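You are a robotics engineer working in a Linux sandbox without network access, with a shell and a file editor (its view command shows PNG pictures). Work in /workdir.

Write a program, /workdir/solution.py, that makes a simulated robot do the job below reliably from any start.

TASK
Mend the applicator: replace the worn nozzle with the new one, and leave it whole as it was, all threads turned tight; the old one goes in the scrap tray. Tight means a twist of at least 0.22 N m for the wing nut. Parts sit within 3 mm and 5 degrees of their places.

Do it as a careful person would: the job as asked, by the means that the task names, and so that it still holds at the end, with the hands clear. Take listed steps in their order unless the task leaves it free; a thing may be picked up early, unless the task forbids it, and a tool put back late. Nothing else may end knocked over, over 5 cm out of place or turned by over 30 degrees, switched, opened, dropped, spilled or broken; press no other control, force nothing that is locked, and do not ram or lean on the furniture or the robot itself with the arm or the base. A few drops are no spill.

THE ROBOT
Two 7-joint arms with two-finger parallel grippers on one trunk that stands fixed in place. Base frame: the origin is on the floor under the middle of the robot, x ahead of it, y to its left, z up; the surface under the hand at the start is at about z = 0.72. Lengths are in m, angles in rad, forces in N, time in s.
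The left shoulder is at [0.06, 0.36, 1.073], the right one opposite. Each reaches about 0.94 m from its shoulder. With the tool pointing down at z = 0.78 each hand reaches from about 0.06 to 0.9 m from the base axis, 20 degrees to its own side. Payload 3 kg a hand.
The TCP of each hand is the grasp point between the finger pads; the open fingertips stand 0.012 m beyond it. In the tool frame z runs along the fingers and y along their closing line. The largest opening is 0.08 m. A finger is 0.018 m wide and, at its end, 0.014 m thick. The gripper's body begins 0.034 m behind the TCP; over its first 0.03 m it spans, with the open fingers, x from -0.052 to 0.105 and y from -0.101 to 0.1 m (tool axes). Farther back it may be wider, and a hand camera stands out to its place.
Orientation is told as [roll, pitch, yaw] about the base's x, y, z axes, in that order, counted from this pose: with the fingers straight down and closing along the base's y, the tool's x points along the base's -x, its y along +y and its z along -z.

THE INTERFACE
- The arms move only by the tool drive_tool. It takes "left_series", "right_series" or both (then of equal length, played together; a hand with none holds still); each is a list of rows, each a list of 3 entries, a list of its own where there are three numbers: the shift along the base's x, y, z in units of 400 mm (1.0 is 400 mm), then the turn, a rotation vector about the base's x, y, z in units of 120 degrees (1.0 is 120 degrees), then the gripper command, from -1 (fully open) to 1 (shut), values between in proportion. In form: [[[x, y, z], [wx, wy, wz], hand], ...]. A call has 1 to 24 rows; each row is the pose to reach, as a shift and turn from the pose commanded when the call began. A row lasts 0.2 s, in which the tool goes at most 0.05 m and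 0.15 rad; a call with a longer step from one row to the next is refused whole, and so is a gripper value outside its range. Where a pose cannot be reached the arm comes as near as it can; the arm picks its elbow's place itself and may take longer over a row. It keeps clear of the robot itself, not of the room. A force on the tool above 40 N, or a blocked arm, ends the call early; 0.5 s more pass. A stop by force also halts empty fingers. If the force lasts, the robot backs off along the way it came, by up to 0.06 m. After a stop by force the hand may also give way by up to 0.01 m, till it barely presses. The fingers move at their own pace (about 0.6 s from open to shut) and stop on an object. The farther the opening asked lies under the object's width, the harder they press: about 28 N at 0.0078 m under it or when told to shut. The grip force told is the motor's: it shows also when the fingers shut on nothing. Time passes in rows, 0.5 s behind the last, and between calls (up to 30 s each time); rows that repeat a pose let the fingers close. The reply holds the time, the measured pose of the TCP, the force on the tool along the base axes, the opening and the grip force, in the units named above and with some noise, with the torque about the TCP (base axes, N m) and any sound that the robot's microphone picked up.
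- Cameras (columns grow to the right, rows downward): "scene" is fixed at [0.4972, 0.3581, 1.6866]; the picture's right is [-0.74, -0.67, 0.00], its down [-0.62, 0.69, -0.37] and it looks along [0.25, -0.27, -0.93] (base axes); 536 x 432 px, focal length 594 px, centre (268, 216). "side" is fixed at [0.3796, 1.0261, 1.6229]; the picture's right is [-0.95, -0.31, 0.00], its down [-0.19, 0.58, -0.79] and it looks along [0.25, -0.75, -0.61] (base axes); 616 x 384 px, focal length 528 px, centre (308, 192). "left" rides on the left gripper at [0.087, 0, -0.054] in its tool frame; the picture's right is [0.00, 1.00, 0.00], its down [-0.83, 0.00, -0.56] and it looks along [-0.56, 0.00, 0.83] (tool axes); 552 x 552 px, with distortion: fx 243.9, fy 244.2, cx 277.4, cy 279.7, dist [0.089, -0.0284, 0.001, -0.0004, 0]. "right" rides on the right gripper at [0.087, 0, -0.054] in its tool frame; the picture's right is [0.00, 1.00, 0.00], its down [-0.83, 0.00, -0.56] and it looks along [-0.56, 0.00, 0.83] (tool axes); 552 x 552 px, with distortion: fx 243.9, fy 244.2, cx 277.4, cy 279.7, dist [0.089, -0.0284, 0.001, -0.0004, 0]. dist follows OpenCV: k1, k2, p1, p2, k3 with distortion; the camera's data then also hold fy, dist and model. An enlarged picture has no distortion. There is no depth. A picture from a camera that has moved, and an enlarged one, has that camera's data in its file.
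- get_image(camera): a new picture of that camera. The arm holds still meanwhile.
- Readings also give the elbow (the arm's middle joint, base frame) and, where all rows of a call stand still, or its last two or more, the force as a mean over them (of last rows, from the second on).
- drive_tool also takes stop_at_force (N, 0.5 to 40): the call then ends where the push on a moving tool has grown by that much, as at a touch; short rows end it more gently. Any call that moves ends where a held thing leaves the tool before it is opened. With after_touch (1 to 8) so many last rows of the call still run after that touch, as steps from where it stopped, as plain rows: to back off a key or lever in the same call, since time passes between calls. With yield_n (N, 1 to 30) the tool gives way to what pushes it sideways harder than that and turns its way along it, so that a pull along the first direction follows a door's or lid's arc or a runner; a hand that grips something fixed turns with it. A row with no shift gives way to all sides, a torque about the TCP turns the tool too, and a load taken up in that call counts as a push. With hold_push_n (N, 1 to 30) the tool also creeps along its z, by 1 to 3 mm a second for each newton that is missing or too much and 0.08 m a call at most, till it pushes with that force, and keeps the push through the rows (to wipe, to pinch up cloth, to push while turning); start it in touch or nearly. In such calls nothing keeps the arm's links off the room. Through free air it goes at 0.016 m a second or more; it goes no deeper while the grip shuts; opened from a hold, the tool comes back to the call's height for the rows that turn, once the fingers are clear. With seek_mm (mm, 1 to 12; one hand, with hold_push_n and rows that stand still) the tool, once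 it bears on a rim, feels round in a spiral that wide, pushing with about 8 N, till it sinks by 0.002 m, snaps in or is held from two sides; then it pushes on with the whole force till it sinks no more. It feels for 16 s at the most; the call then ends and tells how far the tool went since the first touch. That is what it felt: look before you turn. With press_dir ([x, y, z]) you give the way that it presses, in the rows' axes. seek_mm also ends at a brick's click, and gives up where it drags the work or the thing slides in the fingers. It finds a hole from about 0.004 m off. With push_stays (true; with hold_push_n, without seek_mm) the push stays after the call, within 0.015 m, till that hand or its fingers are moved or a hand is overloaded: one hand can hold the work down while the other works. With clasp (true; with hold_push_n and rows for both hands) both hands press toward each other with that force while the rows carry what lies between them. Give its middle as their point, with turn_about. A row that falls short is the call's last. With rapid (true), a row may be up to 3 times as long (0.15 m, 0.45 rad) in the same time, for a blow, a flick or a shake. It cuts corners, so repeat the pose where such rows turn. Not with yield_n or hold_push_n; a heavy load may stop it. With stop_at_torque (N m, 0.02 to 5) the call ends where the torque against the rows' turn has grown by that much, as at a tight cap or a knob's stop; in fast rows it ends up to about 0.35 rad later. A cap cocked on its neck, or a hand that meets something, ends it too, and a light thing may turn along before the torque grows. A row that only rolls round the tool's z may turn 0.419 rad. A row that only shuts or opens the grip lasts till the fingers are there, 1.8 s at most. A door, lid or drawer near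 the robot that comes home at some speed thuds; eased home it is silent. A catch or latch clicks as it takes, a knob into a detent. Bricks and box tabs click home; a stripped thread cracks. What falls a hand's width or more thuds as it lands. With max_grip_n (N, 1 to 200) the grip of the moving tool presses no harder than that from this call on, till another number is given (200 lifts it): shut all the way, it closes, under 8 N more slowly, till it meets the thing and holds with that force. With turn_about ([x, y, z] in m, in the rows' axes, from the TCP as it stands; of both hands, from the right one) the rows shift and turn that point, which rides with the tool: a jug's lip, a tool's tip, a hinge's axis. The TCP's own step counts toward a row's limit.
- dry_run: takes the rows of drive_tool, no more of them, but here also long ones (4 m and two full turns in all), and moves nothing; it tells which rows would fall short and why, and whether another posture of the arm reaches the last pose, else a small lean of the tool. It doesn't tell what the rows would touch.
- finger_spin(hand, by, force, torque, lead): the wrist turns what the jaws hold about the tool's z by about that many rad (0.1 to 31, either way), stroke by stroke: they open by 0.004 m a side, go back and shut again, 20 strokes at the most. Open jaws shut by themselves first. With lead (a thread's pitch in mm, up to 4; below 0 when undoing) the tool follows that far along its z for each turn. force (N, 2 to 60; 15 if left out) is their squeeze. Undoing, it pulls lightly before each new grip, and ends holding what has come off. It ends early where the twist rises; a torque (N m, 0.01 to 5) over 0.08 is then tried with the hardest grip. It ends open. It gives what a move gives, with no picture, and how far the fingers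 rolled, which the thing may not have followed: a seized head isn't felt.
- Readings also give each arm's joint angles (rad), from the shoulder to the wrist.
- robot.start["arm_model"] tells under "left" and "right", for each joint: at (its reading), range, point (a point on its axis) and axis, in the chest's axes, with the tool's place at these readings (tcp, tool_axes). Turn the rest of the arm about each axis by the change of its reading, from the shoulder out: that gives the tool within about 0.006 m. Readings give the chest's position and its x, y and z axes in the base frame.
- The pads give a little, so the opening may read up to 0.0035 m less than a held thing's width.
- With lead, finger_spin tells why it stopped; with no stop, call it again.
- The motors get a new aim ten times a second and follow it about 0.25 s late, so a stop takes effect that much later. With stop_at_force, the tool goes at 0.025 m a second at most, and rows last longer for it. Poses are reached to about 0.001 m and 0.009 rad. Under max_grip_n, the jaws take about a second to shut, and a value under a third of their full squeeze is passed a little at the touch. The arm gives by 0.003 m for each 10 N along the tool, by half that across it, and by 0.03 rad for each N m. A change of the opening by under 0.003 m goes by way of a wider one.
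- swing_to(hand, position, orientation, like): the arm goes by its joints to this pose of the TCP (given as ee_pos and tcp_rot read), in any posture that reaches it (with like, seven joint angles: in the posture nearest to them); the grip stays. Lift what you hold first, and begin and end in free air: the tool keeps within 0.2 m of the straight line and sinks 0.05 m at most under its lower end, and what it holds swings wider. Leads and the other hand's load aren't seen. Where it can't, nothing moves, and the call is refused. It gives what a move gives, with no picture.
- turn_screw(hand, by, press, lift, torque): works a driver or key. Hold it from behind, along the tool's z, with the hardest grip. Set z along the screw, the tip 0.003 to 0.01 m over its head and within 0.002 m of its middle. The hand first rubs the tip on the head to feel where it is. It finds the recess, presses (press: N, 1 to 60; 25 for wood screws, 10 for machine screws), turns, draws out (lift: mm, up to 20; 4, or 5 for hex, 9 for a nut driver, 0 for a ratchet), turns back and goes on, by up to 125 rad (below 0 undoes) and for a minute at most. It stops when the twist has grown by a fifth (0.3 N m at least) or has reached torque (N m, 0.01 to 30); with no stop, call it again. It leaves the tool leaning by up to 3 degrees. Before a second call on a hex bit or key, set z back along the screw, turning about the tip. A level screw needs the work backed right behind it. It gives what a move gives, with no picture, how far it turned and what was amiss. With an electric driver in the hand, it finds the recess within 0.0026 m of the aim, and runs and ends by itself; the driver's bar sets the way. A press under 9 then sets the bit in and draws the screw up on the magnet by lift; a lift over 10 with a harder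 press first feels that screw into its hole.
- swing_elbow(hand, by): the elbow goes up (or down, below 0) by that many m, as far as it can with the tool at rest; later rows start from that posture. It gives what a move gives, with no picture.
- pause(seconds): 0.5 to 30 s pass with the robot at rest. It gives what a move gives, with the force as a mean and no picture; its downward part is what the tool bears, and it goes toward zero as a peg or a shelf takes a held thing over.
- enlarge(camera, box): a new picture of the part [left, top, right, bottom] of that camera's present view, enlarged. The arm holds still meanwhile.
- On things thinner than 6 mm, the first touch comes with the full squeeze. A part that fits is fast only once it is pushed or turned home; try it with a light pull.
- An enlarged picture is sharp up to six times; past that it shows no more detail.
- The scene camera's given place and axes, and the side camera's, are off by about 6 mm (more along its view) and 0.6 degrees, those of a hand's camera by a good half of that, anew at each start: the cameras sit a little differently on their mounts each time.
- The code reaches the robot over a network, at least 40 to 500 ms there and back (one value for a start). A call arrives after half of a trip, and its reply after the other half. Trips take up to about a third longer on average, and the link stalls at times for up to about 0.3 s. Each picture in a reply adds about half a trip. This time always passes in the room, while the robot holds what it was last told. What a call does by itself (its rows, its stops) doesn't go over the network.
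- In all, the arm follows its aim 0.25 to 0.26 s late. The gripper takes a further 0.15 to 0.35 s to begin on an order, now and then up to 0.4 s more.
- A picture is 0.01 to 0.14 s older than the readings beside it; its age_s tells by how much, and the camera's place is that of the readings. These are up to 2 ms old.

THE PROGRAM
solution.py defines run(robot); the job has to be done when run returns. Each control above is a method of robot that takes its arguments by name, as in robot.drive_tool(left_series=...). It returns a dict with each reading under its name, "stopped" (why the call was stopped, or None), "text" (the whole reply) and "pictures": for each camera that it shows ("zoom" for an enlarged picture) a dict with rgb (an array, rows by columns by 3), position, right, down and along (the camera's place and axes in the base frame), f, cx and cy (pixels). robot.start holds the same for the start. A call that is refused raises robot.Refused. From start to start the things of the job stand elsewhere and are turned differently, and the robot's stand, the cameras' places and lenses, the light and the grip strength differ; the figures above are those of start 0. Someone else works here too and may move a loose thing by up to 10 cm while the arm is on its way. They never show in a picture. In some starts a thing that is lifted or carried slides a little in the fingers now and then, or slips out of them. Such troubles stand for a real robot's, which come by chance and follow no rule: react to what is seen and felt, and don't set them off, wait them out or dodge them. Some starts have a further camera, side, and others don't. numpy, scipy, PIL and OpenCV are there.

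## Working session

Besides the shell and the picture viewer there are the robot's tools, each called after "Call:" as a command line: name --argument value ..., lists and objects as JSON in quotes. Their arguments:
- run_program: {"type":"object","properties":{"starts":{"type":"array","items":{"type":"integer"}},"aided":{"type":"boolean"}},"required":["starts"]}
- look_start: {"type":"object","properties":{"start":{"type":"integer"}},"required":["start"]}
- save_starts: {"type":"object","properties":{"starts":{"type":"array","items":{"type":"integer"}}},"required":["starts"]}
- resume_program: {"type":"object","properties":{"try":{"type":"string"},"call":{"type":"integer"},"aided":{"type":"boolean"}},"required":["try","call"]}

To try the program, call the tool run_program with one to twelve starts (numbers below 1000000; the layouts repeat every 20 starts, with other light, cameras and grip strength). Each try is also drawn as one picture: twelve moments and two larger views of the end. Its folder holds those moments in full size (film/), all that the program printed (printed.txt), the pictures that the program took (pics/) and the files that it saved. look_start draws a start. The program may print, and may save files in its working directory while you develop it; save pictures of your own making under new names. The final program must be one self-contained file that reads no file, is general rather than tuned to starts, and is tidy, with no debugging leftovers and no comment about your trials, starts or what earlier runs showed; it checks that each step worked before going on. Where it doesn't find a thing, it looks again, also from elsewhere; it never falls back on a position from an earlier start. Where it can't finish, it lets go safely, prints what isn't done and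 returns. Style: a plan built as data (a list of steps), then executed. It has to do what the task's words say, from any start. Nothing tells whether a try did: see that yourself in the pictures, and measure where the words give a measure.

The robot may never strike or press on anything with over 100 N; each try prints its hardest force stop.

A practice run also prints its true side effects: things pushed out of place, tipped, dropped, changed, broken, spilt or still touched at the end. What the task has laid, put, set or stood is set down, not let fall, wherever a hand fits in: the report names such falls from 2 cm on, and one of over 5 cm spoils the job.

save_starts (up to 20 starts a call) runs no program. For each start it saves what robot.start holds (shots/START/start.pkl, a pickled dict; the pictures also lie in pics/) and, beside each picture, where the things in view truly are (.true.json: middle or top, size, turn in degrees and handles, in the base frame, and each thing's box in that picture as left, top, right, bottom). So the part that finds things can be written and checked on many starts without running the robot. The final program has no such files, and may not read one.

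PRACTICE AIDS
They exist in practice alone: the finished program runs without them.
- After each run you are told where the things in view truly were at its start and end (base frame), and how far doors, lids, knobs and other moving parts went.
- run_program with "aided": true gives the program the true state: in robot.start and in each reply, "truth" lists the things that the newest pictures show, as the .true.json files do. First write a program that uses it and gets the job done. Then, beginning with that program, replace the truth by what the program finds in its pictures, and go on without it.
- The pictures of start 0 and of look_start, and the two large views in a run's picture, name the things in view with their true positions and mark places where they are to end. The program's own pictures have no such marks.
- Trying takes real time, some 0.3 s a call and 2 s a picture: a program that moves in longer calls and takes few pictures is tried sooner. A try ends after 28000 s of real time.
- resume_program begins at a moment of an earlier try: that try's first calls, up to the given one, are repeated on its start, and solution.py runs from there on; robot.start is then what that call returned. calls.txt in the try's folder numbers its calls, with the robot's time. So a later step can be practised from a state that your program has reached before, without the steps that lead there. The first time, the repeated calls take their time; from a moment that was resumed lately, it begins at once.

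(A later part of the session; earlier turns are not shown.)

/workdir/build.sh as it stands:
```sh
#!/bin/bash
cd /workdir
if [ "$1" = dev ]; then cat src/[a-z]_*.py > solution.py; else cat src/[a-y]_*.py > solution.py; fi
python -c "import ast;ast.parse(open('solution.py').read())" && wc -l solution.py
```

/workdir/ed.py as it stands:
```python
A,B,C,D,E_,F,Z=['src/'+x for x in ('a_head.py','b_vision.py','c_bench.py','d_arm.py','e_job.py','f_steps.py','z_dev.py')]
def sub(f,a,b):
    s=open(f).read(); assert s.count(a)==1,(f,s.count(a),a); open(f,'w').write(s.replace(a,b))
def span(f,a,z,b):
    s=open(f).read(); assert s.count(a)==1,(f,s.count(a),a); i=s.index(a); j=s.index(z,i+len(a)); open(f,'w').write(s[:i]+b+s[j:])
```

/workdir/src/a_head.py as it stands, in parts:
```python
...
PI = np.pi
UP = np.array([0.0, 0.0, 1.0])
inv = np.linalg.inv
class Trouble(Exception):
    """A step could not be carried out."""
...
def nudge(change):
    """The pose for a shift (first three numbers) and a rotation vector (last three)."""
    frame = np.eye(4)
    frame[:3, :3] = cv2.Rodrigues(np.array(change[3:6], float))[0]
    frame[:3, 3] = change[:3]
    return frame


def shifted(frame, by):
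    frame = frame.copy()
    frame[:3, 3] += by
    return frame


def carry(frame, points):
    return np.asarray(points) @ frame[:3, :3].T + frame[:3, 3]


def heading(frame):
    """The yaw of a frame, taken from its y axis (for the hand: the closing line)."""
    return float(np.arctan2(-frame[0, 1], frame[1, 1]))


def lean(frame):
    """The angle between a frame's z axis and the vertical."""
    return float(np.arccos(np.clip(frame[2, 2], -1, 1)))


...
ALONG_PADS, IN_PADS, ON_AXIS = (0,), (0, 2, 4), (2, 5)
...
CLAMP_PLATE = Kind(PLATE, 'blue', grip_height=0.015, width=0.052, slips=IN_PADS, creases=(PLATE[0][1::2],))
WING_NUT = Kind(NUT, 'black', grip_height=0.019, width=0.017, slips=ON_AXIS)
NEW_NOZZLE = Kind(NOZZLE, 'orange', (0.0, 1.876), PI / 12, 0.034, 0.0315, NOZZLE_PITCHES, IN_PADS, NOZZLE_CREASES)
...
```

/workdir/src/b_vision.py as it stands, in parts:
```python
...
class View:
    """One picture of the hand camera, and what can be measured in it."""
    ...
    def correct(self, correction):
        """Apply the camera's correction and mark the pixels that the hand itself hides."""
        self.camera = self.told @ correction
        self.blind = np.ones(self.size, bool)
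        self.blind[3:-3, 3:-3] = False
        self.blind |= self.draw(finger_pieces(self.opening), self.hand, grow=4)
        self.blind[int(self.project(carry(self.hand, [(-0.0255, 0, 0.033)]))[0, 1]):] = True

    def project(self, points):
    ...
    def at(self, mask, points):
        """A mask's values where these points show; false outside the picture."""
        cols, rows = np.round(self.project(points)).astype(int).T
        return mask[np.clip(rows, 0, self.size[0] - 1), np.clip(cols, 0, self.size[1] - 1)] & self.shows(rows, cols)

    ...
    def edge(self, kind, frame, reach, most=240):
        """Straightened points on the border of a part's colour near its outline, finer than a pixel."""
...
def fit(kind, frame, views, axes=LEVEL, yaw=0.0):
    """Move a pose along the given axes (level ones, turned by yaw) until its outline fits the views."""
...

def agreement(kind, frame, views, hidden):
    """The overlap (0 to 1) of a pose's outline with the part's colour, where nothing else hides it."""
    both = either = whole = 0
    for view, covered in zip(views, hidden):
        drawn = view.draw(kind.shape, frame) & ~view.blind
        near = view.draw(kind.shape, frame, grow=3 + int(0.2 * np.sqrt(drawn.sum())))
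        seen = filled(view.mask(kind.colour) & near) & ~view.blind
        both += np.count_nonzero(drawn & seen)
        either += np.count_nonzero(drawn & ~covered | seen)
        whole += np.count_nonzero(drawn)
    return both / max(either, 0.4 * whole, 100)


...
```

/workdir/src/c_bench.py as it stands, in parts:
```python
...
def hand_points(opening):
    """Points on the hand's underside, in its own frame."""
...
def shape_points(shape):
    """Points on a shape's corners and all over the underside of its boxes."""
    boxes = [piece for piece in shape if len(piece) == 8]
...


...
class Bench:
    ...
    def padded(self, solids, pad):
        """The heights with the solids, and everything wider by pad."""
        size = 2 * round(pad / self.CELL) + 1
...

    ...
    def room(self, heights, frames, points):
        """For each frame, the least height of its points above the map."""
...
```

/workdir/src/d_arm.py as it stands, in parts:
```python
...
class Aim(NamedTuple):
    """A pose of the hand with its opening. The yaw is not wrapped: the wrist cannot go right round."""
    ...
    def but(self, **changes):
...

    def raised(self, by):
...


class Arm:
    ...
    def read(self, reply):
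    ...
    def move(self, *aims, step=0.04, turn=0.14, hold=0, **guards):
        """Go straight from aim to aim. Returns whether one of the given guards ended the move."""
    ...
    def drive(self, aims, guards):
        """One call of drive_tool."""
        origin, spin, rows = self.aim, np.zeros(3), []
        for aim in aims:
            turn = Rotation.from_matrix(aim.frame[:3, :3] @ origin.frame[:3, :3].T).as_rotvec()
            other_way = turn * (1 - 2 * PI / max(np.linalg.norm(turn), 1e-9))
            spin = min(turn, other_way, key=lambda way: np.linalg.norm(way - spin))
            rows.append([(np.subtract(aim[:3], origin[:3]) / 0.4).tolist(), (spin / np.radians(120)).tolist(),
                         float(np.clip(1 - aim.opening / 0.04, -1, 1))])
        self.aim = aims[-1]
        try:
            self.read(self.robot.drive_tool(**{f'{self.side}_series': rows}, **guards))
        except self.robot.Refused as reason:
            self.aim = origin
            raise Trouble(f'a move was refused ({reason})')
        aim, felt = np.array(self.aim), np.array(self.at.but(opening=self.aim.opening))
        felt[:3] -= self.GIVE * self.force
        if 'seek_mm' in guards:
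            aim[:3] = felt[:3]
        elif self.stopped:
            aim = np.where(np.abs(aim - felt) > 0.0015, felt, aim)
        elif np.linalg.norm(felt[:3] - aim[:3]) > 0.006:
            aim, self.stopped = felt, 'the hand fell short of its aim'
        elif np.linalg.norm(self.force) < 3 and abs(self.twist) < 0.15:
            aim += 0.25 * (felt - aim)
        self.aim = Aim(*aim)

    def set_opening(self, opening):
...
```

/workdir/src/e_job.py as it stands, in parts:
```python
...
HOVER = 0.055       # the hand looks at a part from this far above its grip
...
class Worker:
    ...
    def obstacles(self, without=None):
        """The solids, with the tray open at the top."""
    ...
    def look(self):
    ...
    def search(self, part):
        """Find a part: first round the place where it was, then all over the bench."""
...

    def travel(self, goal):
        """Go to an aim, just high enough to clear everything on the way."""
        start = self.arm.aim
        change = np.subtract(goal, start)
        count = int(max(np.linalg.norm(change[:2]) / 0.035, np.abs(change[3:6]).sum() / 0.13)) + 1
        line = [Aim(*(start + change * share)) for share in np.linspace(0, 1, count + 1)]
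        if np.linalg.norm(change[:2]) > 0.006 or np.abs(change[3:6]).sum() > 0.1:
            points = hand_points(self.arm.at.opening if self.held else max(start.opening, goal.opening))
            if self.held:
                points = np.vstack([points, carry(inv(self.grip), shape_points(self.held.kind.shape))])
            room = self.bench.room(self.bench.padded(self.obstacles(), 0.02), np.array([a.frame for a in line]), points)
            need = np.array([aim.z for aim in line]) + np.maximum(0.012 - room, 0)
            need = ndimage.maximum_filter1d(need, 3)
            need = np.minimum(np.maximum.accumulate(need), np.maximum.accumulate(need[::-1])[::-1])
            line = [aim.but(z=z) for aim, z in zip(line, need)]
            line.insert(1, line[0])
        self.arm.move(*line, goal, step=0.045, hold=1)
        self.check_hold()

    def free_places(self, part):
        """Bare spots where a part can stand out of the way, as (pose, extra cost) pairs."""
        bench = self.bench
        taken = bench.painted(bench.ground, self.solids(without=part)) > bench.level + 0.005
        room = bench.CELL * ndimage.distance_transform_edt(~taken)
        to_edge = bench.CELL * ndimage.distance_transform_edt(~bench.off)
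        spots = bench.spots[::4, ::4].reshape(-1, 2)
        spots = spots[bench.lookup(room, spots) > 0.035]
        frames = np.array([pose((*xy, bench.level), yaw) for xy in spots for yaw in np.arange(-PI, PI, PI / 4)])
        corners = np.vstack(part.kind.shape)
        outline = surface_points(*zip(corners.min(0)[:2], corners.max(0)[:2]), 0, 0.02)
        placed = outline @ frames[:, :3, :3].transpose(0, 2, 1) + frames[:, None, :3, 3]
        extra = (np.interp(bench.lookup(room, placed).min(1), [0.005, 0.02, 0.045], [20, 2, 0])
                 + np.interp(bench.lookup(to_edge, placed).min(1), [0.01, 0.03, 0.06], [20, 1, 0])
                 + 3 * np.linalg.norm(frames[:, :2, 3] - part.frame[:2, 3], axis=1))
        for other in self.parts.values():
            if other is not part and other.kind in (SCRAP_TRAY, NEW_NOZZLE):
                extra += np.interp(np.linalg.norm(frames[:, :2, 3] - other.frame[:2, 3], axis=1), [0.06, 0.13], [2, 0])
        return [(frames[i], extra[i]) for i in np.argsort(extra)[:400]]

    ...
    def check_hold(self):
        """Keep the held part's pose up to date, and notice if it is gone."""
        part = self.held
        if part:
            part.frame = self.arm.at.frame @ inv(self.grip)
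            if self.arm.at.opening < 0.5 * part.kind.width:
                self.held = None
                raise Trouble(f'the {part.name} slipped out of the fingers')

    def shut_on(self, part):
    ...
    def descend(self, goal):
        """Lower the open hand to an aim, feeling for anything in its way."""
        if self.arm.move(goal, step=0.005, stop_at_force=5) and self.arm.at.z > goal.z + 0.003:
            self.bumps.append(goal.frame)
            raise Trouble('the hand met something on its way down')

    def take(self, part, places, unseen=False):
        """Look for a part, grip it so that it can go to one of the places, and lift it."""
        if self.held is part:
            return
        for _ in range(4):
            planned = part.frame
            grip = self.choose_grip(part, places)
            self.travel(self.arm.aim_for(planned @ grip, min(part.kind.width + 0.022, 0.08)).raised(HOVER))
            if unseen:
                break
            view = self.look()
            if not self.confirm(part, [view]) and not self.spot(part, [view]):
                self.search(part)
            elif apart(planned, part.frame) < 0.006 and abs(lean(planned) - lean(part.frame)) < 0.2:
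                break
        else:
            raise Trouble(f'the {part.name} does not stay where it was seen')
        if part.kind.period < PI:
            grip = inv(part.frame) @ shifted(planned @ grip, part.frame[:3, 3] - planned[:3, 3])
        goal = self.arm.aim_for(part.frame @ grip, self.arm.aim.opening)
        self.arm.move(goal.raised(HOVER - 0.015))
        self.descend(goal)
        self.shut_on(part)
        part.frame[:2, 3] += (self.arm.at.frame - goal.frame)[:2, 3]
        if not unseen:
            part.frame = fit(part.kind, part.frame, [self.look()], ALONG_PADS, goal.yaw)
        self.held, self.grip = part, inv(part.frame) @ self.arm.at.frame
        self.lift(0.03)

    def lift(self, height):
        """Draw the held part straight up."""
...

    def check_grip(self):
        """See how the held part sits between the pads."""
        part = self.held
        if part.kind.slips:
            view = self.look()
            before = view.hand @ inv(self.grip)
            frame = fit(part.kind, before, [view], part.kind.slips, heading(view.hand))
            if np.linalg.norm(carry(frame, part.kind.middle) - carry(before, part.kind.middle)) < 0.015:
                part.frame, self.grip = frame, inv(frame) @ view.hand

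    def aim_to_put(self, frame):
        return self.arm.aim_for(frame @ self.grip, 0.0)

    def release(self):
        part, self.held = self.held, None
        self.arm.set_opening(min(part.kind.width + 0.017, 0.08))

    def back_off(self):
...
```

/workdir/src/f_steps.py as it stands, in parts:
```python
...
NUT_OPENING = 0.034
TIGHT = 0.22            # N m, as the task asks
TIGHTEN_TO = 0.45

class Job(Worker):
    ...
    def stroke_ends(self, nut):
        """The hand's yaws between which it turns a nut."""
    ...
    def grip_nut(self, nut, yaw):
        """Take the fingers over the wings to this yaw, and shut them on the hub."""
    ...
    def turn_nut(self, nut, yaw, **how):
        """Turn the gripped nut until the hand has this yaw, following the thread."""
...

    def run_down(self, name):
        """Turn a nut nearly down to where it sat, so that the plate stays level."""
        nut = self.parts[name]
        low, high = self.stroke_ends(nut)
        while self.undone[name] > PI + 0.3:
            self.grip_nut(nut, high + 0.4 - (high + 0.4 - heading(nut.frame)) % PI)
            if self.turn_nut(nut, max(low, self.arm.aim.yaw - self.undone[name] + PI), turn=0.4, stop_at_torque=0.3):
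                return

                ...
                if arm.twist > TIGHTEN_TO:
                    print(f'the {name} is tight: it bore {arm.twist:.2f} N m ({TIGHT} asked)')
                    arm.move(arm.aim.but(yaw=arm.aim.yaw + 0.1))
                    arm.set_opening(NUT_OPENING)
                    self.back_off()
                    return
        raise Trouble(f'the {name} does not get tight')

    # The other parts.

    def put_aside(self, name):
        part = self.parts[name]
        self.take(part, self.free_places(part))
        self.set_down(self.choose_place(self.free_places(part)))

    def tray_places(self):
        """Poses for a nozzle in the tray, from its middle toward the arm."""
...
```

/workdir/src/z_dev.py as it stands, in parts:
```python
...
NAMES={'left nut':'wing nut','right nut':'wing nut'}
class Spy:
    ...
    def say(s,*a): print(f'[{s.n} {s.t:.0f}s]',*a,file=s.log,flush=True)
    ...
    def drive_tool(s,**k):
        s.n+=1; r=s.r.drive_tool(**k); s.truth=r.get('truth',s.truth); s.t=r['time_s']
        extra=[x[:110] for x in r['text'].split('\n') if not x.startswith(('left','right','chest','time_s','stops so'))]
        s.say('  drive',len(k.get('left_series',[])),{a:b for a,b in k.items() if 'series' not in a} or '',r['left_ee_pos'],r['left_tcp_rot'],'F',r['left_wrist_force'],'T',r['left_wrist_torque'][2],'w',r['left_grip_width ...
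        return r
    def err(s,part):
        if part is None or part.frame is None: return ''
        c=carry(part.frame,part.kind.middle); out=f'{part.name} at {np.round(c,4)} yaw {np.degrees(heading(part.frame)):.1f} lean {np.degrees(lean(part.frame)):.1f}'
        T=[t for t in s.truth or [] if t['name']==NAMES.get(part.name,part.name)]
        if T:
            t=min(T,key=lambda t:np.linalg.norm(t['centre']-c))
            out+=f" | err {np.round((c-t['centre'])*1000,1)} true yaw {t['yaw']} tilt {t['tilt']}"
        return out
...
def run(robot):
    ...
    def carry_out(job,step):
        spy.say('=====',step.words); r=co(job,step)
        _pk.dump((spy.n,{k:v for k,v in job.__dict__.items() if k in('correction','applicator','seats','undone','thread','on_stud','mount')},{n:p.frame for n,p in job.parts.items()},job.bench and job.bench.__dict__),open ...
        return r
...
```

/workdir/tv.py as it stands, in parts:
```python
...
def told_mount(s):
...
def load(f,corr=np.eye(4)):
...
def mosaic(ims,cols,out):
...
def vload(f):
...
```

```bash
cd /workdir && cat > t2.py <<'E'
exec(open('tv.py').read())
V=[];ims=[]
for s in range(20):
    d=pickle.load(open(f'shots/{s}/start.pkl','rb')); p=d['pictures']['left']
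    v=View(p,told_mount(s),np.eye(4),0.08); V.append(v)
    ims.append(np.ascontiguousarray(p['rgb'][400:552,196:356,::-1]))
    print(s,(inv(v.hand)@v.camera)[:3,3].round(4),(inv(v.hand)@v.camera)[:3,2].round(3),v.focal.round(),v.centre.round(), round(v.project(carry(v.hand,[(-0.017,0,0.033)]))[0,1]))
    r=int(v.project(carry(v.hand,[(-0.017,0,0.033)]))[0,1])-400; cv2.line(ims[-1],(0,r),(40,r),(0,0,255))
mosaic(ims,10,'/tmp/m.png')
E
python t2.py
```

```text
0 [-0.0866  0.0006  0.0525] [ 0.562 -0.001 -0.827] [244. 244.] [277. 279.] 496
1 [-0.087  -0.0003  0.0522] [ 0.562 -0.002 -0.827] [244. 244.] [277. 279.] 499
2 [-0.0862  0.0003  0.0524] [ 0.562  0.    -0.827] [244. 244.] [277. 279.] 496
3 [-0.0859  0.0002  0.052 ] [ 0.562 -0.001 -0.827] [244. 244.] [277. 279.] 498
4 [-0.0861  0.0003  0.0521] [ 0.562 -0.    -0.827] [244. 244.] [277. 279.] 497
5 [-0.0866  0.0008  0.0519] [ 0.564  0.    -0.826] [244. 244.] [277. 279.] 499
6 [-0.0869  0.0007  0.0518] [ 0.562  0.001 -0.827] [244. 244.] [277. 279.] 501
7 [-0.0863  0.0004  0.0521] [ 0.563 -0.001 -0.827] [244. 244.] [277. 279.] 497
8 [-0.0862  0.      0.052 ] [ 0.562 -0.    -0.827] [244. 244.] [277. 279.] 498
9 [-0.0866 -0.0008  0.0521] [ 0.561 -0.001 -0.828] [244. 244.] [277. 279.] 499
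10 [-0.0863 -0.0004  0.052 ] [ 0.562  0.    -0.827] [244. 244.] [277. 279.] 498
11 [-0.0865 -0.0004  0.052 ] [ 0.562  0.001 -0.827] [244. 244.] [277. 279.] 499
12 [-0.0866  0.0008  0.0522] [ 0.562 -0.    -0.827] [244. 244.] [277. 279.] 498
13 [-0.0866 -0.0002  0.0523] [ 0.563  0.001 -0.827] [244. 244.] [277. 279.] 497
14 [-0.0871  0.0006  0.0518] [ 0.562 -0.001 -0.827] [244. 244.] [277. 279.] 501
15 [-0.0868  0.0005  0.0522] [ 0.561  0.001 -0.828] [244. 244.] [277. 279.] 499
16 [-0.0867  0.0009  0.0519] [ 0.563 -0.001 -0.826] [244. 244.] [277. 279.] 499
17 [-0.087  -0.0003  0.0524] [ 0.563  0.001 -0.826] [244. 244.] [277. 279.] 497
18 [-0.0868  0.0004  0.0521] [ 0.562 -0.001 -0.827] [244. 244.] [277. 279.] 499
19 [-0.0867  0.0006  0.0521] [ 0.562 -0.001 -0.827] [244. 244.] [277. 279.] 498
```

View /tmp/m.png

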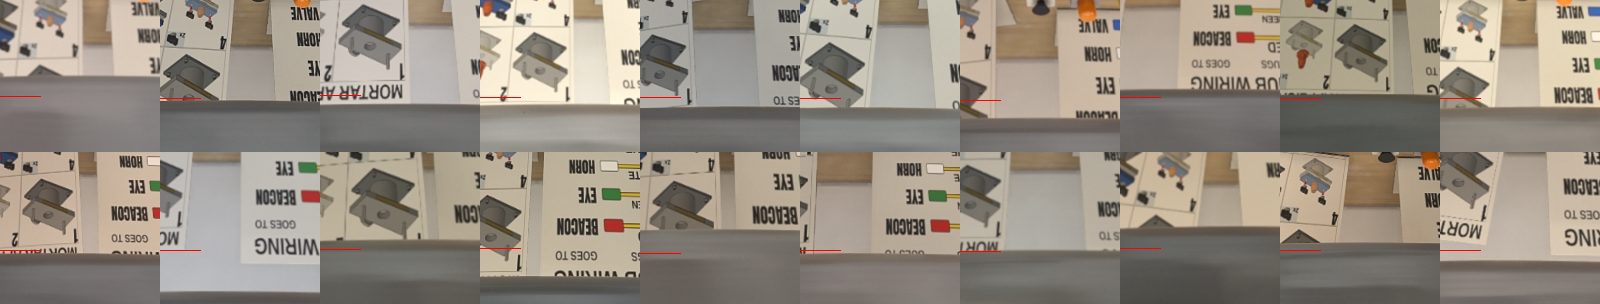

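```bash
cd /workdir && cat > e1.py <<'E'
from ed import *
sub(B,"[(-0.0255, 0, 0.033)]","[(-0.010, 0, 0.033)]")
sub(B,"def agreement(kind",'''def roughness(kind, frame, views):
    """How far, in pixels, the colour's border lies from a pose's outline; strays count little."""
    gaps = np.concatenate([view.gaps(view.edge(kind, frame, 16), kind, frame) for view in views])
    return float(np.minimum(np.abs(gaps), 3.0).mean()) if len(gaps) > 20 else 3.0


def agreement(kind''')
sub(D,"""        elif self.stopped:
            aim = np.where""","""        elif self.stopped and 'the measured one' in self.stopped:
            aim = np.array(self.at.but(opening=self.aim.opening))
        elif self.stopped:
            aim = np.where""")
# travel with a felt last stretch
span(E_,"    def travel(self, goal):","    def free_places",'''    def room_under(self, aims, pad):
        """For each aim, how far the hand and its load could sink before they meet something."""
        points = hand_points(self.arm.at.opening if self.held else max(aim.opening for aim in aims))
        if self.held:
            points = np.vstack([points, carry(inv(self.grip), shape_points(self.held.kind.shape))])
        return self.bench.room(self.bench.padded(self.obstacles(), pad), np.array([aim.frame for aim in aims]), points)

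    def travel(self, goal):
        """Go to an aim, just high enough to clear everything; where the map shows no room, by feel."""
        start = self.arm.aim
        change = np.subtract(goal, start)
        count = int(max(np.linalg.norm(change[:2]) / 0.035, np.abs(change[3:6]).sum() / 0.13)) + 1
        line = [Aim(*(start + change * share)) for share in np.linspace(0, 1, count + 1)]
        if np.linalg.norm(change[:2]) > 0.006 or np.abs(change[3:6]).sum() > 0.1:
            need = np.array([aim.z for aim in line]) + np.maximum(0.012 - self.room_under(line, 0.02), 0)
            need = ndimage.maximum_filter1d(need, 3)
            need = np.minimum(np.maximum.accumulate(need), np.maximum.accumulate(need[::-1])[::-1])
            line = [aim.but(z=z) for aim, z in zip(line, need)]
            line.insert(1, line[0])
        lack = max(0.002 - self.room_under([goal], 0.005)[0], 0)
        self.arm.move(*line[:-1], line[-1].but(z=max(line[-1].z, goal.z + lack)), goal.raised(lack), step=0.045, hold=1)
        if lack:
            self.descend(goal)
        self.check_hold()

''')
sub(E_,'''        """Lower the open hand to an aim, feeling for anything in its way."""''','''        """Lower the hand to an aim, feeling for anything in its way."""''')
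span(E_,"        self.arm.move(goal.raised(HOVER - 0.015))","        self.lift(0.03)",'''        self.arm.move(goal.raised(HOVER))
        self.descend(goal)
        self.shut_on(part)
        part.frame = shifted(self.arm.at.frame @ inv(grip), UP * (goal.z - self.arm.at.z))
        if not unseen:
            part.frame = fit(part.kind, part.frame, [self.look()], ALONG_PADS, goal.yaw)
        self.held, self.grip = part, inv(part.frame) @ self.arm.at.frame
''')
span(E_,"    def check_grip(self):","    def aim_to_put",'''    def check_grip(self):
        """See whether the held part has slid between the pads, and to where."""
        part, kind = self.held, self.held.kind
        if not kind.slips:
            return
        view = self.look()
        before, yaw = view.hand @ inv(self.grip), heading(view.hand)
        frames = [fit(kind, shifted(before, view.hand[:3, 0] * off), [view], kind.slips, yaw)
                  for off in ((-0.004, 0.0, 0.004) if kind.slips is IN_PADS else (0.0,))]
        frame = min(frames, key=lambda frame: roughness(kind, frame, [view]))
        plainly = roughness(kind, frame, [view]) < 0.6 * roughness(kind, before, [view]) - 0.2
        if plainly and np.linalg.norm(carry(frame, kind.middle) - carry(before, kind.middle)) < 0.02:
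            part.frame, self.grip = frame, inv(frame) @ view.hand

''')
sub(E_,'''        part, self.held = self.held, None
        self.arm.set_opening(min(part.kind.width + 0.017, 0.08))''','''        self.held = None
        self.arm.set_opening(min(self.arm.at.opening + 0.017, 0.08))''')
span(F,"    def run_down(self, name):","    # The other parts.",'''    def leave_nut(self):
        self.arm.set_opening(NUT_OPENING)
        self.back_off()

    def run_down(self, name):
        """Turn a nut nearly down to where it sat, so that the plate stays level."""
        nut = self.parts[name]
        low, high = self.stroke_ends(nut)
        while self.undone[name] > PI + 0.3:
            self.grip_nut(nut, high + 0.4 - (high + 0.4 - heading(nut.frame)) % PI)
            if self.turn_nut(nut, max(low, self.arm.aim.yaw - self.undone[name] + PI), turn=0.4, stop_at_torque=0.3):
                break
        self.leave_nut()

    def tighten(self, name):
        """Turn a nut till it resists, then in small steps till it bears a steady twist well above tight."""
        arm, nut = self.arm, self.parts[name]
        low, high = self.stroke_ends(nut)
        while self.undone[name] > -6 * PI:
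            self.grip_nut(nut, high + 0.8 - (high + 0.8 - heading(nut.frame)) % PI)
            resists = self.turn_nut(nut, low, turn=0.07, stop_at_torque=0.4)
            while resists and arm.aim.yaw > low - 0.5:
                self.turn_nut(nut, arm.aim.yaw - 0.07, hold=3)
                if arm.twist > TIGHTEN_TO:
                    print(f'the {name} is tight: it bore {arm.twist:.2f} N m ({TIGHT} asked)')
                    arm.move(arm.aim.but(yaw=arm.aim.yaw + 0.12))
                    self.leave_nut()
                    return
        raise Trouble(f'the {name} does not get tight')

''')
sub(F,"TIGHTEN_TO = 0.45","TIGHTEN_TO = 0.65")
E
python e1.py && cat > t1.py <<'E'
exec(open('tv.py').read())
import os
for r in ('runs/013_start0','runs/013_start13'):
  for f in sorted(glob.glob(r+'/v*.pkl')):
    v,d=vload(f[:-4])
    if not d['held'] or d['held']=='worn nozzle': continue
    name=d['held']; kind={'clamp plate':CLAMP_PLATE,'new nozzle':NEW_NOZZLE}.get(name,WING_NUT)
    before=v.hand@inv(d['grip'])
    t=min([x for x in d['truth'] if x['name']==(name if kind is not WING_NUT else 'wing nut')],key=lambda x:np.linalg.norm(x['centre']-before[:3,3]))
    for sl in ([0,0,0,0,0,0],[.003,0,0,0,0,0],[0,0,.004,0,0,0],[0,0,0,0,.15,0],[-.003,0,.005,0,-.2,0]):
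        b=v.hand@nudge(sl)@inv(d['grip']); t0=time.time()
        frames=[fit(kind,shifted(b,v.hand[:3,0]*off),[v],kind.slips,heading(v.hand)) for off in ((-0.004,0,0.004) if kind.slips is IN_PADS else (0,))]
        fr=min(frames,key=lambda x:roughness(kind,x,[v]))
        print(f[5:-4],name,sl,[((v.hand[:3,:3].T@(carry(x,kind.middle)-t['centre']))*1000).round(1).tolist()+[float(round(np.degrees(lean(x)),1)),round(roughness(kind,x,[v]),2)] for x in (b,fr)],round(time.time()-t0,1))
E
python t1.py
```

```text
013_start0/v073 left nut [0, 0, 0, 0, 0, 0] [[0.7, -0.5, -0.2, 0.3, 2.48], [0.7, -0.5, -0.1, 0.3, 1.39]] 0.1
013_start0/v073 left nut [0.003, 0, 0, 0, 0, 0] [[3.7, -0.5, -0.2, 0.3, 2.79], [3.7, -0.5, -1.7, 0.3, 1.71]] 0.1
013_start0/v073 left nut [0, 0, 0.004, 0, 0, 0] [[0.7, -0.5, 3.8, 0.3, 2.78], [0.7, -0.5, -0.1, 0.3, 1.39]] 0.0
013_start0/v073 left nut [0, 0, 0, 0, 0.15, 0] [[-0.2, -0.5, -0.2, 8.5, 2.48], [-0.2, -0.5, 0.8, 8.5, 1.91]] 0.1
013_start0/v073 left nut [-0.003, 0, 0.005, 0, -0.2, 0] [[-1.0, -0.5, 4.9, 11.6, 2.73], [-1.0, -0.5, 0.9, 11.6, 2.55]] 0.1
013_start0/v124 right nut [0, 0, 0, 0, 0, 0] [[-0.8, -0.1, -1.3, 0.3, 2.57], [-0.8, -0.1, 0.2, 0.3, 1.46]] 0.1
013_start0/v124 right nut [0.003, 0, 0, 0, 0, 0] [[2.2, -0.1, -1.3, 0.3, 2.52], [2.2, -0.1, -1.5, 0.3, 1.6]] 0.1
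013_start0/v124 right nut [0, 0, 0.004, 0, 0, 0] [[-0.8, -0.1, 2.7, 0.3, 2.78], [-0.8, -0.1, 0.2, 0.3, 1.46]] 0.1
013_start0/v124 right nut [0, 0, 0, 0, 0.15, 0] [[-1.7, -0.1, -1.2, 8.3, 2.71], [-1.7, -0.1, 1.0, 8.3, 1.86]] 0.0
013_start0/v124 right nut [-0.003, 0, 0.005, 0, -0.2, 0] [[-2.6, -0.1, 3.8, 11.7, 2.73], [-2.6, -0.1, 1.0, 11.7, 2.51]] 0.0
013_start0/v138 clamp plate [0, 0, 0, 0, 0, 0] [[1.4, -0.0, -0.5, 0.1, 1.69], [-0.6, -0.0, -0.2, 0.7, 0.9]] 0.1
013_start0/v138 clamp plate [0.003, 0, 0, 0, 0, 0] [[4.4, -0.0, -0.5, 0.1, 1.95], [-0.6, -0.0, -0.2, 0.7, 0.9]] 0.2
013_start0/v138 clamp plate [0, 0, 0.004, 0, 0, 0] [[1.4, -0.0, 3.5, 0.1, 2.34], [-0.6, -0.1, -0.2, 0.7, 0.9]] 0.2
013_start0/v138 clamp plate [0, 0, 0, 0, 0.15, 0] [[0.2, -0.0, -0.4, 8.7, 2.87], [-0.6, -0.0, -0.2, 0.7, 0.9]] 0.2
013_start0/v138 clamp plate [-0.003, 0, 0.005, 0, -0.2, 0] [[0.1, -0.0, 4.6, 11.3, 2.84], [-0.7, -0.1, -0.2, 0.6, 0.9]] 0.2
013_start0/v165 new nozzle [0, 0, 0, 0, 0, 0] [[-0.3, -0.3, -0.3, 0.2, 1.7], [2.2, -0.3, -3.1, 10.3, 1.36]] 0.4
013_start0/v165 new nozzle [0.003, 0, 0, 0, 0, 0] [[2.7, -0.3, -0.3, 0.2, 2.21], [2.2, -0.3, -3.1, 10.3, 1.36]] 0.5
013_start0/v165 new nozzle [0, 0, 0.004, 0, 0, 0] [[-0.3, -0.3, 3.7, 0.2, 2.62], [2.2, -0.3, -3.1, 10.4, 1.36]] 0.4
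013_start0/v165 new nozzle [0, 0, 0, 0, 0.15, 0] [[-0.7, -0.3, -0.3, 8.6, 1.88], [2.2, -0.3, -3.1, 10.3, 1.36]] 0.3
013_start0/v165 new nozzle [-0.003, 0, 0.005, 0, -0.2, 0] [[-2.7, -0.3, 4.9, 11.5, 2.79], [2.2, -0.3, -3.1, 10.4, 1.36]] 0.4
013_start0/v179 clamp plate [0, 0, 0, 0, 0, 0] [[1.9, -0.9, 0.3, 0.1, 1.18], [-1.0, -0.9, 0.4, 0.9, 0.92]] 0.2
013_start0/v179 clamp plate [0.003, 0, 0, 0, 0, 0] [[4.9, -0.9, 0.3, 0.1, 2.15], [1.2, -0.9, 1.8, 0.9, 1.02]] 0.2
013_start0/v179 clamp plate [0, 0, 0.004, 0, 0, 0] [[1.9, -0.9, 4.3, 0.1, 2.64], [-1.0, -0.9, 0.4, 0.9, 0.92]] 0.2
013_start0/v179 clamp plate [0, 0, 0, 0, 0.15, 0] [[0.5, -0.9, 0.1, 8.5, 2.92], [-1.0, -0.9, 0.4, 0.9, 0.92]] 0.2
013_start0/v179 clamp plate [-0.003, 0, 0.005, 0, -0.2, 0] [[0.7, -0.9, 5.8, 11.6, 2.17], [-0.9, -0.9, 0.4, 0.9, 0.92]] 0.2
013_start0/v194 left nut [0, 0, 0, 0, 0, 0] [[1.6, -0.5, -0.2, 0.3, 1.55], [1.6, -0.5, 0.1, 0.3, 1.43]] 0.1
013_start0/v194 left nut [0.003, 0, 0, 0, 0, 0] [[4.6, -0.5, -0.2, 0.3, 2.11], [4.6, -0.5, -1.5, 0.3, 1.58]] 0.0
013_start0/v194 left nut [0, 0, 0.004, 0, 0, 0] [[1.6, -0.5, 3.8, 0.3, 2.58], [1.6, -0.5, 0.2, 0.3, 1.43]] 0.0
013_start0/v194 left nut [0, 0, 0, 0, 0.15, 0] [[0.7, -0.5, -0.4, 8.4, 2.19], [0.7, -0.5, 1.1, 8.4, 1.71]] 0.1
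013_start0/v194 left nut [-0.003, 0, 0.005, 0, -0.2, 0] [[-0.2, -0.5, 5.2, 11.7, 2.51], [-0.2, -0.5, 3.0, 11.7, 2.11]] 0.1
013_start0/v237 right nut [0, 0, 0, 0, 0, 0] [[0.0, -0.8, -0.1, 0.1, 2.23], [0.0, -0.8, 1.1, 0.1, 1.63]] 0.0
013_start0/v237 right nut [0.003, 0, 0, 0, 0, 0] [[3.0, -0.8, -0.1, 0.1, 1.93], [3.0, -0.8, -0.8, 0.1, 1.55]] 0.0
013_start0/v237 right nut [0, 0, 0.004, 0, 0, 0] [[0.0, -0.8, 3.9, 0.1, 2.49], [0.0, -0.8, 1.1, 0.1, 1.63]] 0.0
013_start0/v237 right nut [0, 0, 0, 0, 0.15, 0] [[-0.9, -0.8, -0.0, 8.7, 2.43], [-0.9, -0.8, 2.9, 8.7, 1.83]] 0.0
013_start0/v237 right nut [-0.003, 0, 0.005, 0, -0.2, 0] [[-1.8, -0.8, 5.0, 11.4, 2.26], [-1.8, -0.8, 1.8, 11.4, 1.99]] 0.1
013_start13/v073 left nut [0, 0, 0, 0, 0, 0] [[-0.9, -0.4, -0.6, 0.3, 2.73], [-0.9, -0.4, 0.3, 0.3, 1.81]] 0.1
013_start13/v073 left nut [0.003, 0, 0, 0, 0, 0] [[2.1, -0.4, -0.6, 0.3, 2.47], [2.1, -0.4, -1.0, 0.3, 1.7]] 0.1
013_start13/v073 left nut [0, 0, 0.004, 0, 0, 0] [[-0.9, -0.4, 3.4, 0.3, 2.72], [-0.9, -0.5, 1.9, 0.3, 2.64]] 0.1
013_start13/v073 left nut [0, 0, 0, 0, 0.15, 0] [[-1.8, -0.4, -0.6, 8.8, 2.72], [-1.8, -0.4, 3.1, 8.8, 2.26]] 0.1
013_start13/v073 left nut [-0.003, 0, 0.005, 0, -0.2, 0] [[-2.6, -0.4, 4.5, 11.3, 2.76], [-2.6, -0.5, 2.1, 11.3, 2.66]] 0.1
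013_start13/v124 right nut [0, 0, 0, 0, 0, 0] [[0.1, -0.1, 1.7, 0.4, 2.69], [0.1, -0.1, 0.3, 0.4, 1.51]] 0.1
013_start13/v124 right nut [0.003, 0, 0, 0, 0, 0] [[3.1, -0.1, 1.7, 0.4, 2.79], [3.1, -0.1, -1.4, 0.4, 1.69]] 0.1
013_start13/v124 right nut [0, 0, 0.004, 0, 0, 0] [[0.1, -0.1, 5.7, 0.4, 2.78], [0.1, -0.1, 0.3, 0.4, 1.5]] 0.1
013_start13/v124 right nut [0, 0, 0, 0, 0.15, 0] [[-0.8, -0.1, 1.7, 8.8, 2.42], [-0.8, -0.1, 1.2, 8.8, 1.96]] 0.1
013_start13/v124 right nut [-0.003, 0, 0.005, 0, -0.2, 0] [[-1.6, -0.1, 6.8, 11.3, 2.77], [-1.6, -0.1, 4.7, 11.3, 2.65]] 0.1
013_start13/v139 clamp plate [0, 0, 0, 0, 0, 0] [[3.3, 0.2, -0.2, 0.1, 1.04], [-0.4, 0.2, 0.3, 0.3, 0.45]] 0.1
013_start13/v139 clamp plate [0.003, 0, 0, 0, 0, 0] [[6.3, 0.2, -0.2, 0.1, 1.36], [-0.3, 0.2, 0.3, 0.4, 0.45]] 0.2
013_start13/v139 clamp plate [0, 0, 0.004, 0, 0, 0] [[3.3, 0.2, 3.8, 0.1, 2.94], [-0.4, 0.2, 0.3, 0.3, 0.46]] 0.1
013_start13/v139 clamp plate [0, 0, 0, 0, 0.15, 0] [[2.0, 0.2, -0.2, 8.7, 2.94], [2.8, 0.2, -0.1, 0.2, 0.67]] 0.2
013_start13/v139 clamp plate [-0.003, 0, 0.005, 0, -0.2, 0] [[2.1, 0.2, 5.1, 11.4, 2.18], [-0.4, 0.2, 0.3, 0.3, 0.45]] 0.1
```

```bash
cd /workdir && cat > e1.py <<'E'
from ed import *
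sub(E_,"< 0.6 * roughness(kind, before, [view]) - 0.2","< 0.75 * roughness(kind, before, [view]) - 0.1")
sub(Z,"""        extra=[x[:110]""","""        s.watch()
        extra=[x[:150]""")
sub(Z,"    def err(s,part):","""    def watch(s):
        j=s.job; held=j.held and NAMES.get(j.held.name,j.held.name)
        for t in s.truth or []:
            n=t['name']; c=np.array(t.get('centre',t.get('top')))
            if n=='wing nut': continue
            if n in s.last and n!=held and np.linalg.norm(c-s.last[n])>0.004: s.say('MOVED',n,s.last[n],'->',c,t.get('yaw'),t.get('tilt'))
            s.last[n]=c
    def err(s,part):""")
sub(Z,"s.np=0","s.np=0; s.last={}")
sub(Z,"""        spy.say('=====',step.words); r=co(job,step)
""","""        spy.say('=====',step.words); r=co(job,step)
""")
s=open(Z).read()
i=s.index("        _pk.dump((spy.n,"); j=s.index("        return r\n    _plain_run")
s=s[:i]+"""        st={k:v for k,v in job.__dict__.items() if k in('correction','applicator','seats','undone','thread','on_stud','mount','grip','bumps')}
        _pk.dump((step.words,st,{n:p.frame for n,p in job.parts.items()},job.bench and job.bench.__dict__,job.held and job.held.name,tuple(job.arm.aim)),open(f'state{spy.n:03d}.pkl','wb'))
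"""+s[j:]
open(Z,'w').write(s)
E
python e1.py && ./build.sh dev && cat > brief.sh <<'E'
#!/bin/bash
# brief.sh run : troubles, moves, slides, seeks
for r in "$@"; do echo "## $r $(tail -1 runs/$r/log.txt | cut -c1-14)"; grep "TROUBLE\|MOVED\|passed its limit\|seek_mm\|False.*agree\|spot\|left the\|thud\|crack\|sound\|heard" runs/$r/log.txt | cut -c1-${W:-210}
grep "check_hold\|check_grip" runs/$r/log.txt | python3 -c "
import sys,re
for l in sys.stdin:
    m=re.search(r'lean ([\d.]+) \| err \[([^]]*)\] true yaw \S+ tilt (\d+)',l)
    if m and (max(abs(float(x)) for x in m.group(2).split())>2.5 or abs(float(m.group(1))-int(m.group(3)))>3): print('SLID?',l[:170].rstrip())
"; done
E
chmod +x brief.sh
```

```text
1336 solution.py
```

Call:
run_program --starts '[13,8]' --aided true

```text
start 13: the program ran to its end; ended at 822 s after 364 calls; force stops 0; side effects: none; picture: runs/014_start13/film.png
truly, at the start (base frame, m): new nozzle middle [0.863, 0.159, 0.75], turned -174.0 degrees; clamp plate middle [0.735, 0.15, 0.794], turned -90.0 degrees; wing nut middle [0.735, 0.206, 0.813], turned -90.0 degrees; wing nut middle [0.735, 0.094, 0.813], turned -90.0 degrees; worn nozzle middle [0.735, 0.15, 0.803], turned -90.0 degrees; scrap top [0.67, -0.078, 0.724], turned -10.0 degrees; scrap tray middle [0.67, -0.078, 0.735], turned -10.0 degrees; green plug middle [0.621, 0.295, 0.727], turned 1.0 degrees; blue plug middle [0.657, 0.355, 0.727], turned 1.0 degrees; red plug middle [0.693, 0.295, 0.727], turned 1.0 degrees; white plug middle [0.729, 0.355, 0.727], turned 1.0 degrees
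truly, at the end (base frame, m): new nozzle middle [0.735, 0.15, 0.803], turned -26.0 degrees; clamp plate middle [0.735, 0.15, 0.794], turned -90.0 degrees; wing nut middle [0.735, 0.206, 0.813], turned -52.0 degrees; wing nut middle [0.735, 0.094, 0.813], turned -53.0 degrees; worn nozzle middle [0.672, -0.078, 0.754], turned -75.0 degrees; scrap top [0.67, -0.078, 0.724], turned -10.0 degrees; green plug middle [0.625, 0.294, 0.727], turned -11.0 degrees; blue plug middle [0.657, 0.355, 0.727], turned 1.0 degrees; red plug middle [0.693, 0.295, 0.727], turned 1.0 degrees; white plug middle [0.729, 0.355, 0.727], turned 1.0 degrees
done: move the right arm out of the way
done: survey the bench
done: unscrew the left nut
done: put the left nut aside
done: unscrew the right nut
done: put the right nut aside
done: put the clamp plate aside
done: put the worn nozzle in the scrap tray
done: fit the new nozzle
done: fit the clamp plate
done: start the left nut on its stud
done: run the left nut down
done: start the right nut on its stud
done: run the right nut down
the right nut is tight: it bore 0.78 N m (0.22 asked)
done: tighten the right nut
the left nut is tight: it bore 0.67 N m (0.22 asked)
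done: tighten the left nut
the right nut is tight: it bore 0.83 N m (0.22 asked)
done: try the right nut again
the clamp plate sits 0.5 mm from its place and leans 0.5 deg
the new nozzle sits 0.6 mm from its place and leans 0.0 deg
inspect the work: the left nut is not seen in its place
the clamp plate sits 0.4 mm from its place and leans 0.4 deg
the new nozzle sits 0.6 mm from its place and leans 0.0 deg
inspect the work: the left nut is not seen in its place
the clamp plate sits 0.4 mm from its place and leans 0.6 deg
the new nozzle sits 0.5 mm from its place and leans 0.0 deg
inspect the work: the left nut is not seen in its place
the clamp plate sits 0.1 mm from its place and leans 0.4 deg
the new nozzle sits 0.5 mm from its place and leans 0.0 deg
inspect the work: the left nut is not seen in its place
NOT DONE: inspect the work

start 8: the program ran to its end; ended at 375 s after 169 calls; force stops 0; side effects: none; picture: runs/014_start8/film.png
truly, at the start (base frame, m): new nozzle middle [0.818, 0.065, 0.75], turned -74.0 degrees; clamp plate middle [0.735, 0.2, 0.794], turned -90.0 degrees; wing nut middle [0.735, 0.256, 0.813], turned -90.0 degrees; wing nut middle [0.735, 0.144, 0.813], turned -90.0 degrees; worn nozzle middle [0.735, 0.2, 0.803], turned -90.0 degrees; scrap top [0.789, -0.122, 0.724], turned -121.0 degrees; green plug middle [0.621, 0.345, 0.727], turned 1.0 degrees; scrap tray middle [0.789, -0.122, 0.735], turned -121.0 degrees; blue plug middle [0.657, 0.405, 0.727], turned 1.0 degrees; red plug middle [0.693, 0.345, 0.727], turned 1.0 degrees
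truly, at the end (base frame, m): new nozzle middle [0.818, 0.065, 0.75], turned -74.0 degrees; clamp plate middle [0.65, 0.0, 0.726], turned 0.0 degrees; wing nut middle [0.611, 0.261, 0.733], turned -22.0 degrees; wing nut middle [0.65, 0.081, 0.733], turned -22.0 degrees; worn nozzle middle [0.77, -0.11, 0.754], turned -75.0 degrees; scrap top [0.789, -0.122, 0.724], turned -121.0 degrees; green plug middle [0.621, 0.345, 0.727], turned 1.0 degrees; blue plug middle [0.657, 0.405, 0.727], turned 1.0 degrees; red plug middle [0.693, 0.345, 0.727], turned 1.0 degrees; white plug middle [0.729, 0.405, 0.727], turned 1.0 degrees
done: move the right arm out of the way
done: survey the bench
done: unscrew the left nut
done: put the left nut aside
done: unscrew the right nut
done: put the right nut aside
done: put the clamp plate aside
done: put the worn nozzle in the scrap tray
fit the new nozzle: a move was stopped (the hand fell short of its aim)
fit the new nozzle: a move was stopped (the hand fell short of its aim)
fit the new nozzle: a move was stopped (the hand fell short of its aim)
fit the new nozzle: a move was stopped (the hand fell short of its aim)
NOT DONE: fit the new nozzle; fit the clamp plate; start the left nut on its stud; run the left nut down; start the right nut on its stud; run the right nut down; tighten the right nut; tighten the left nut; try the right nut again; inspect the work
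```

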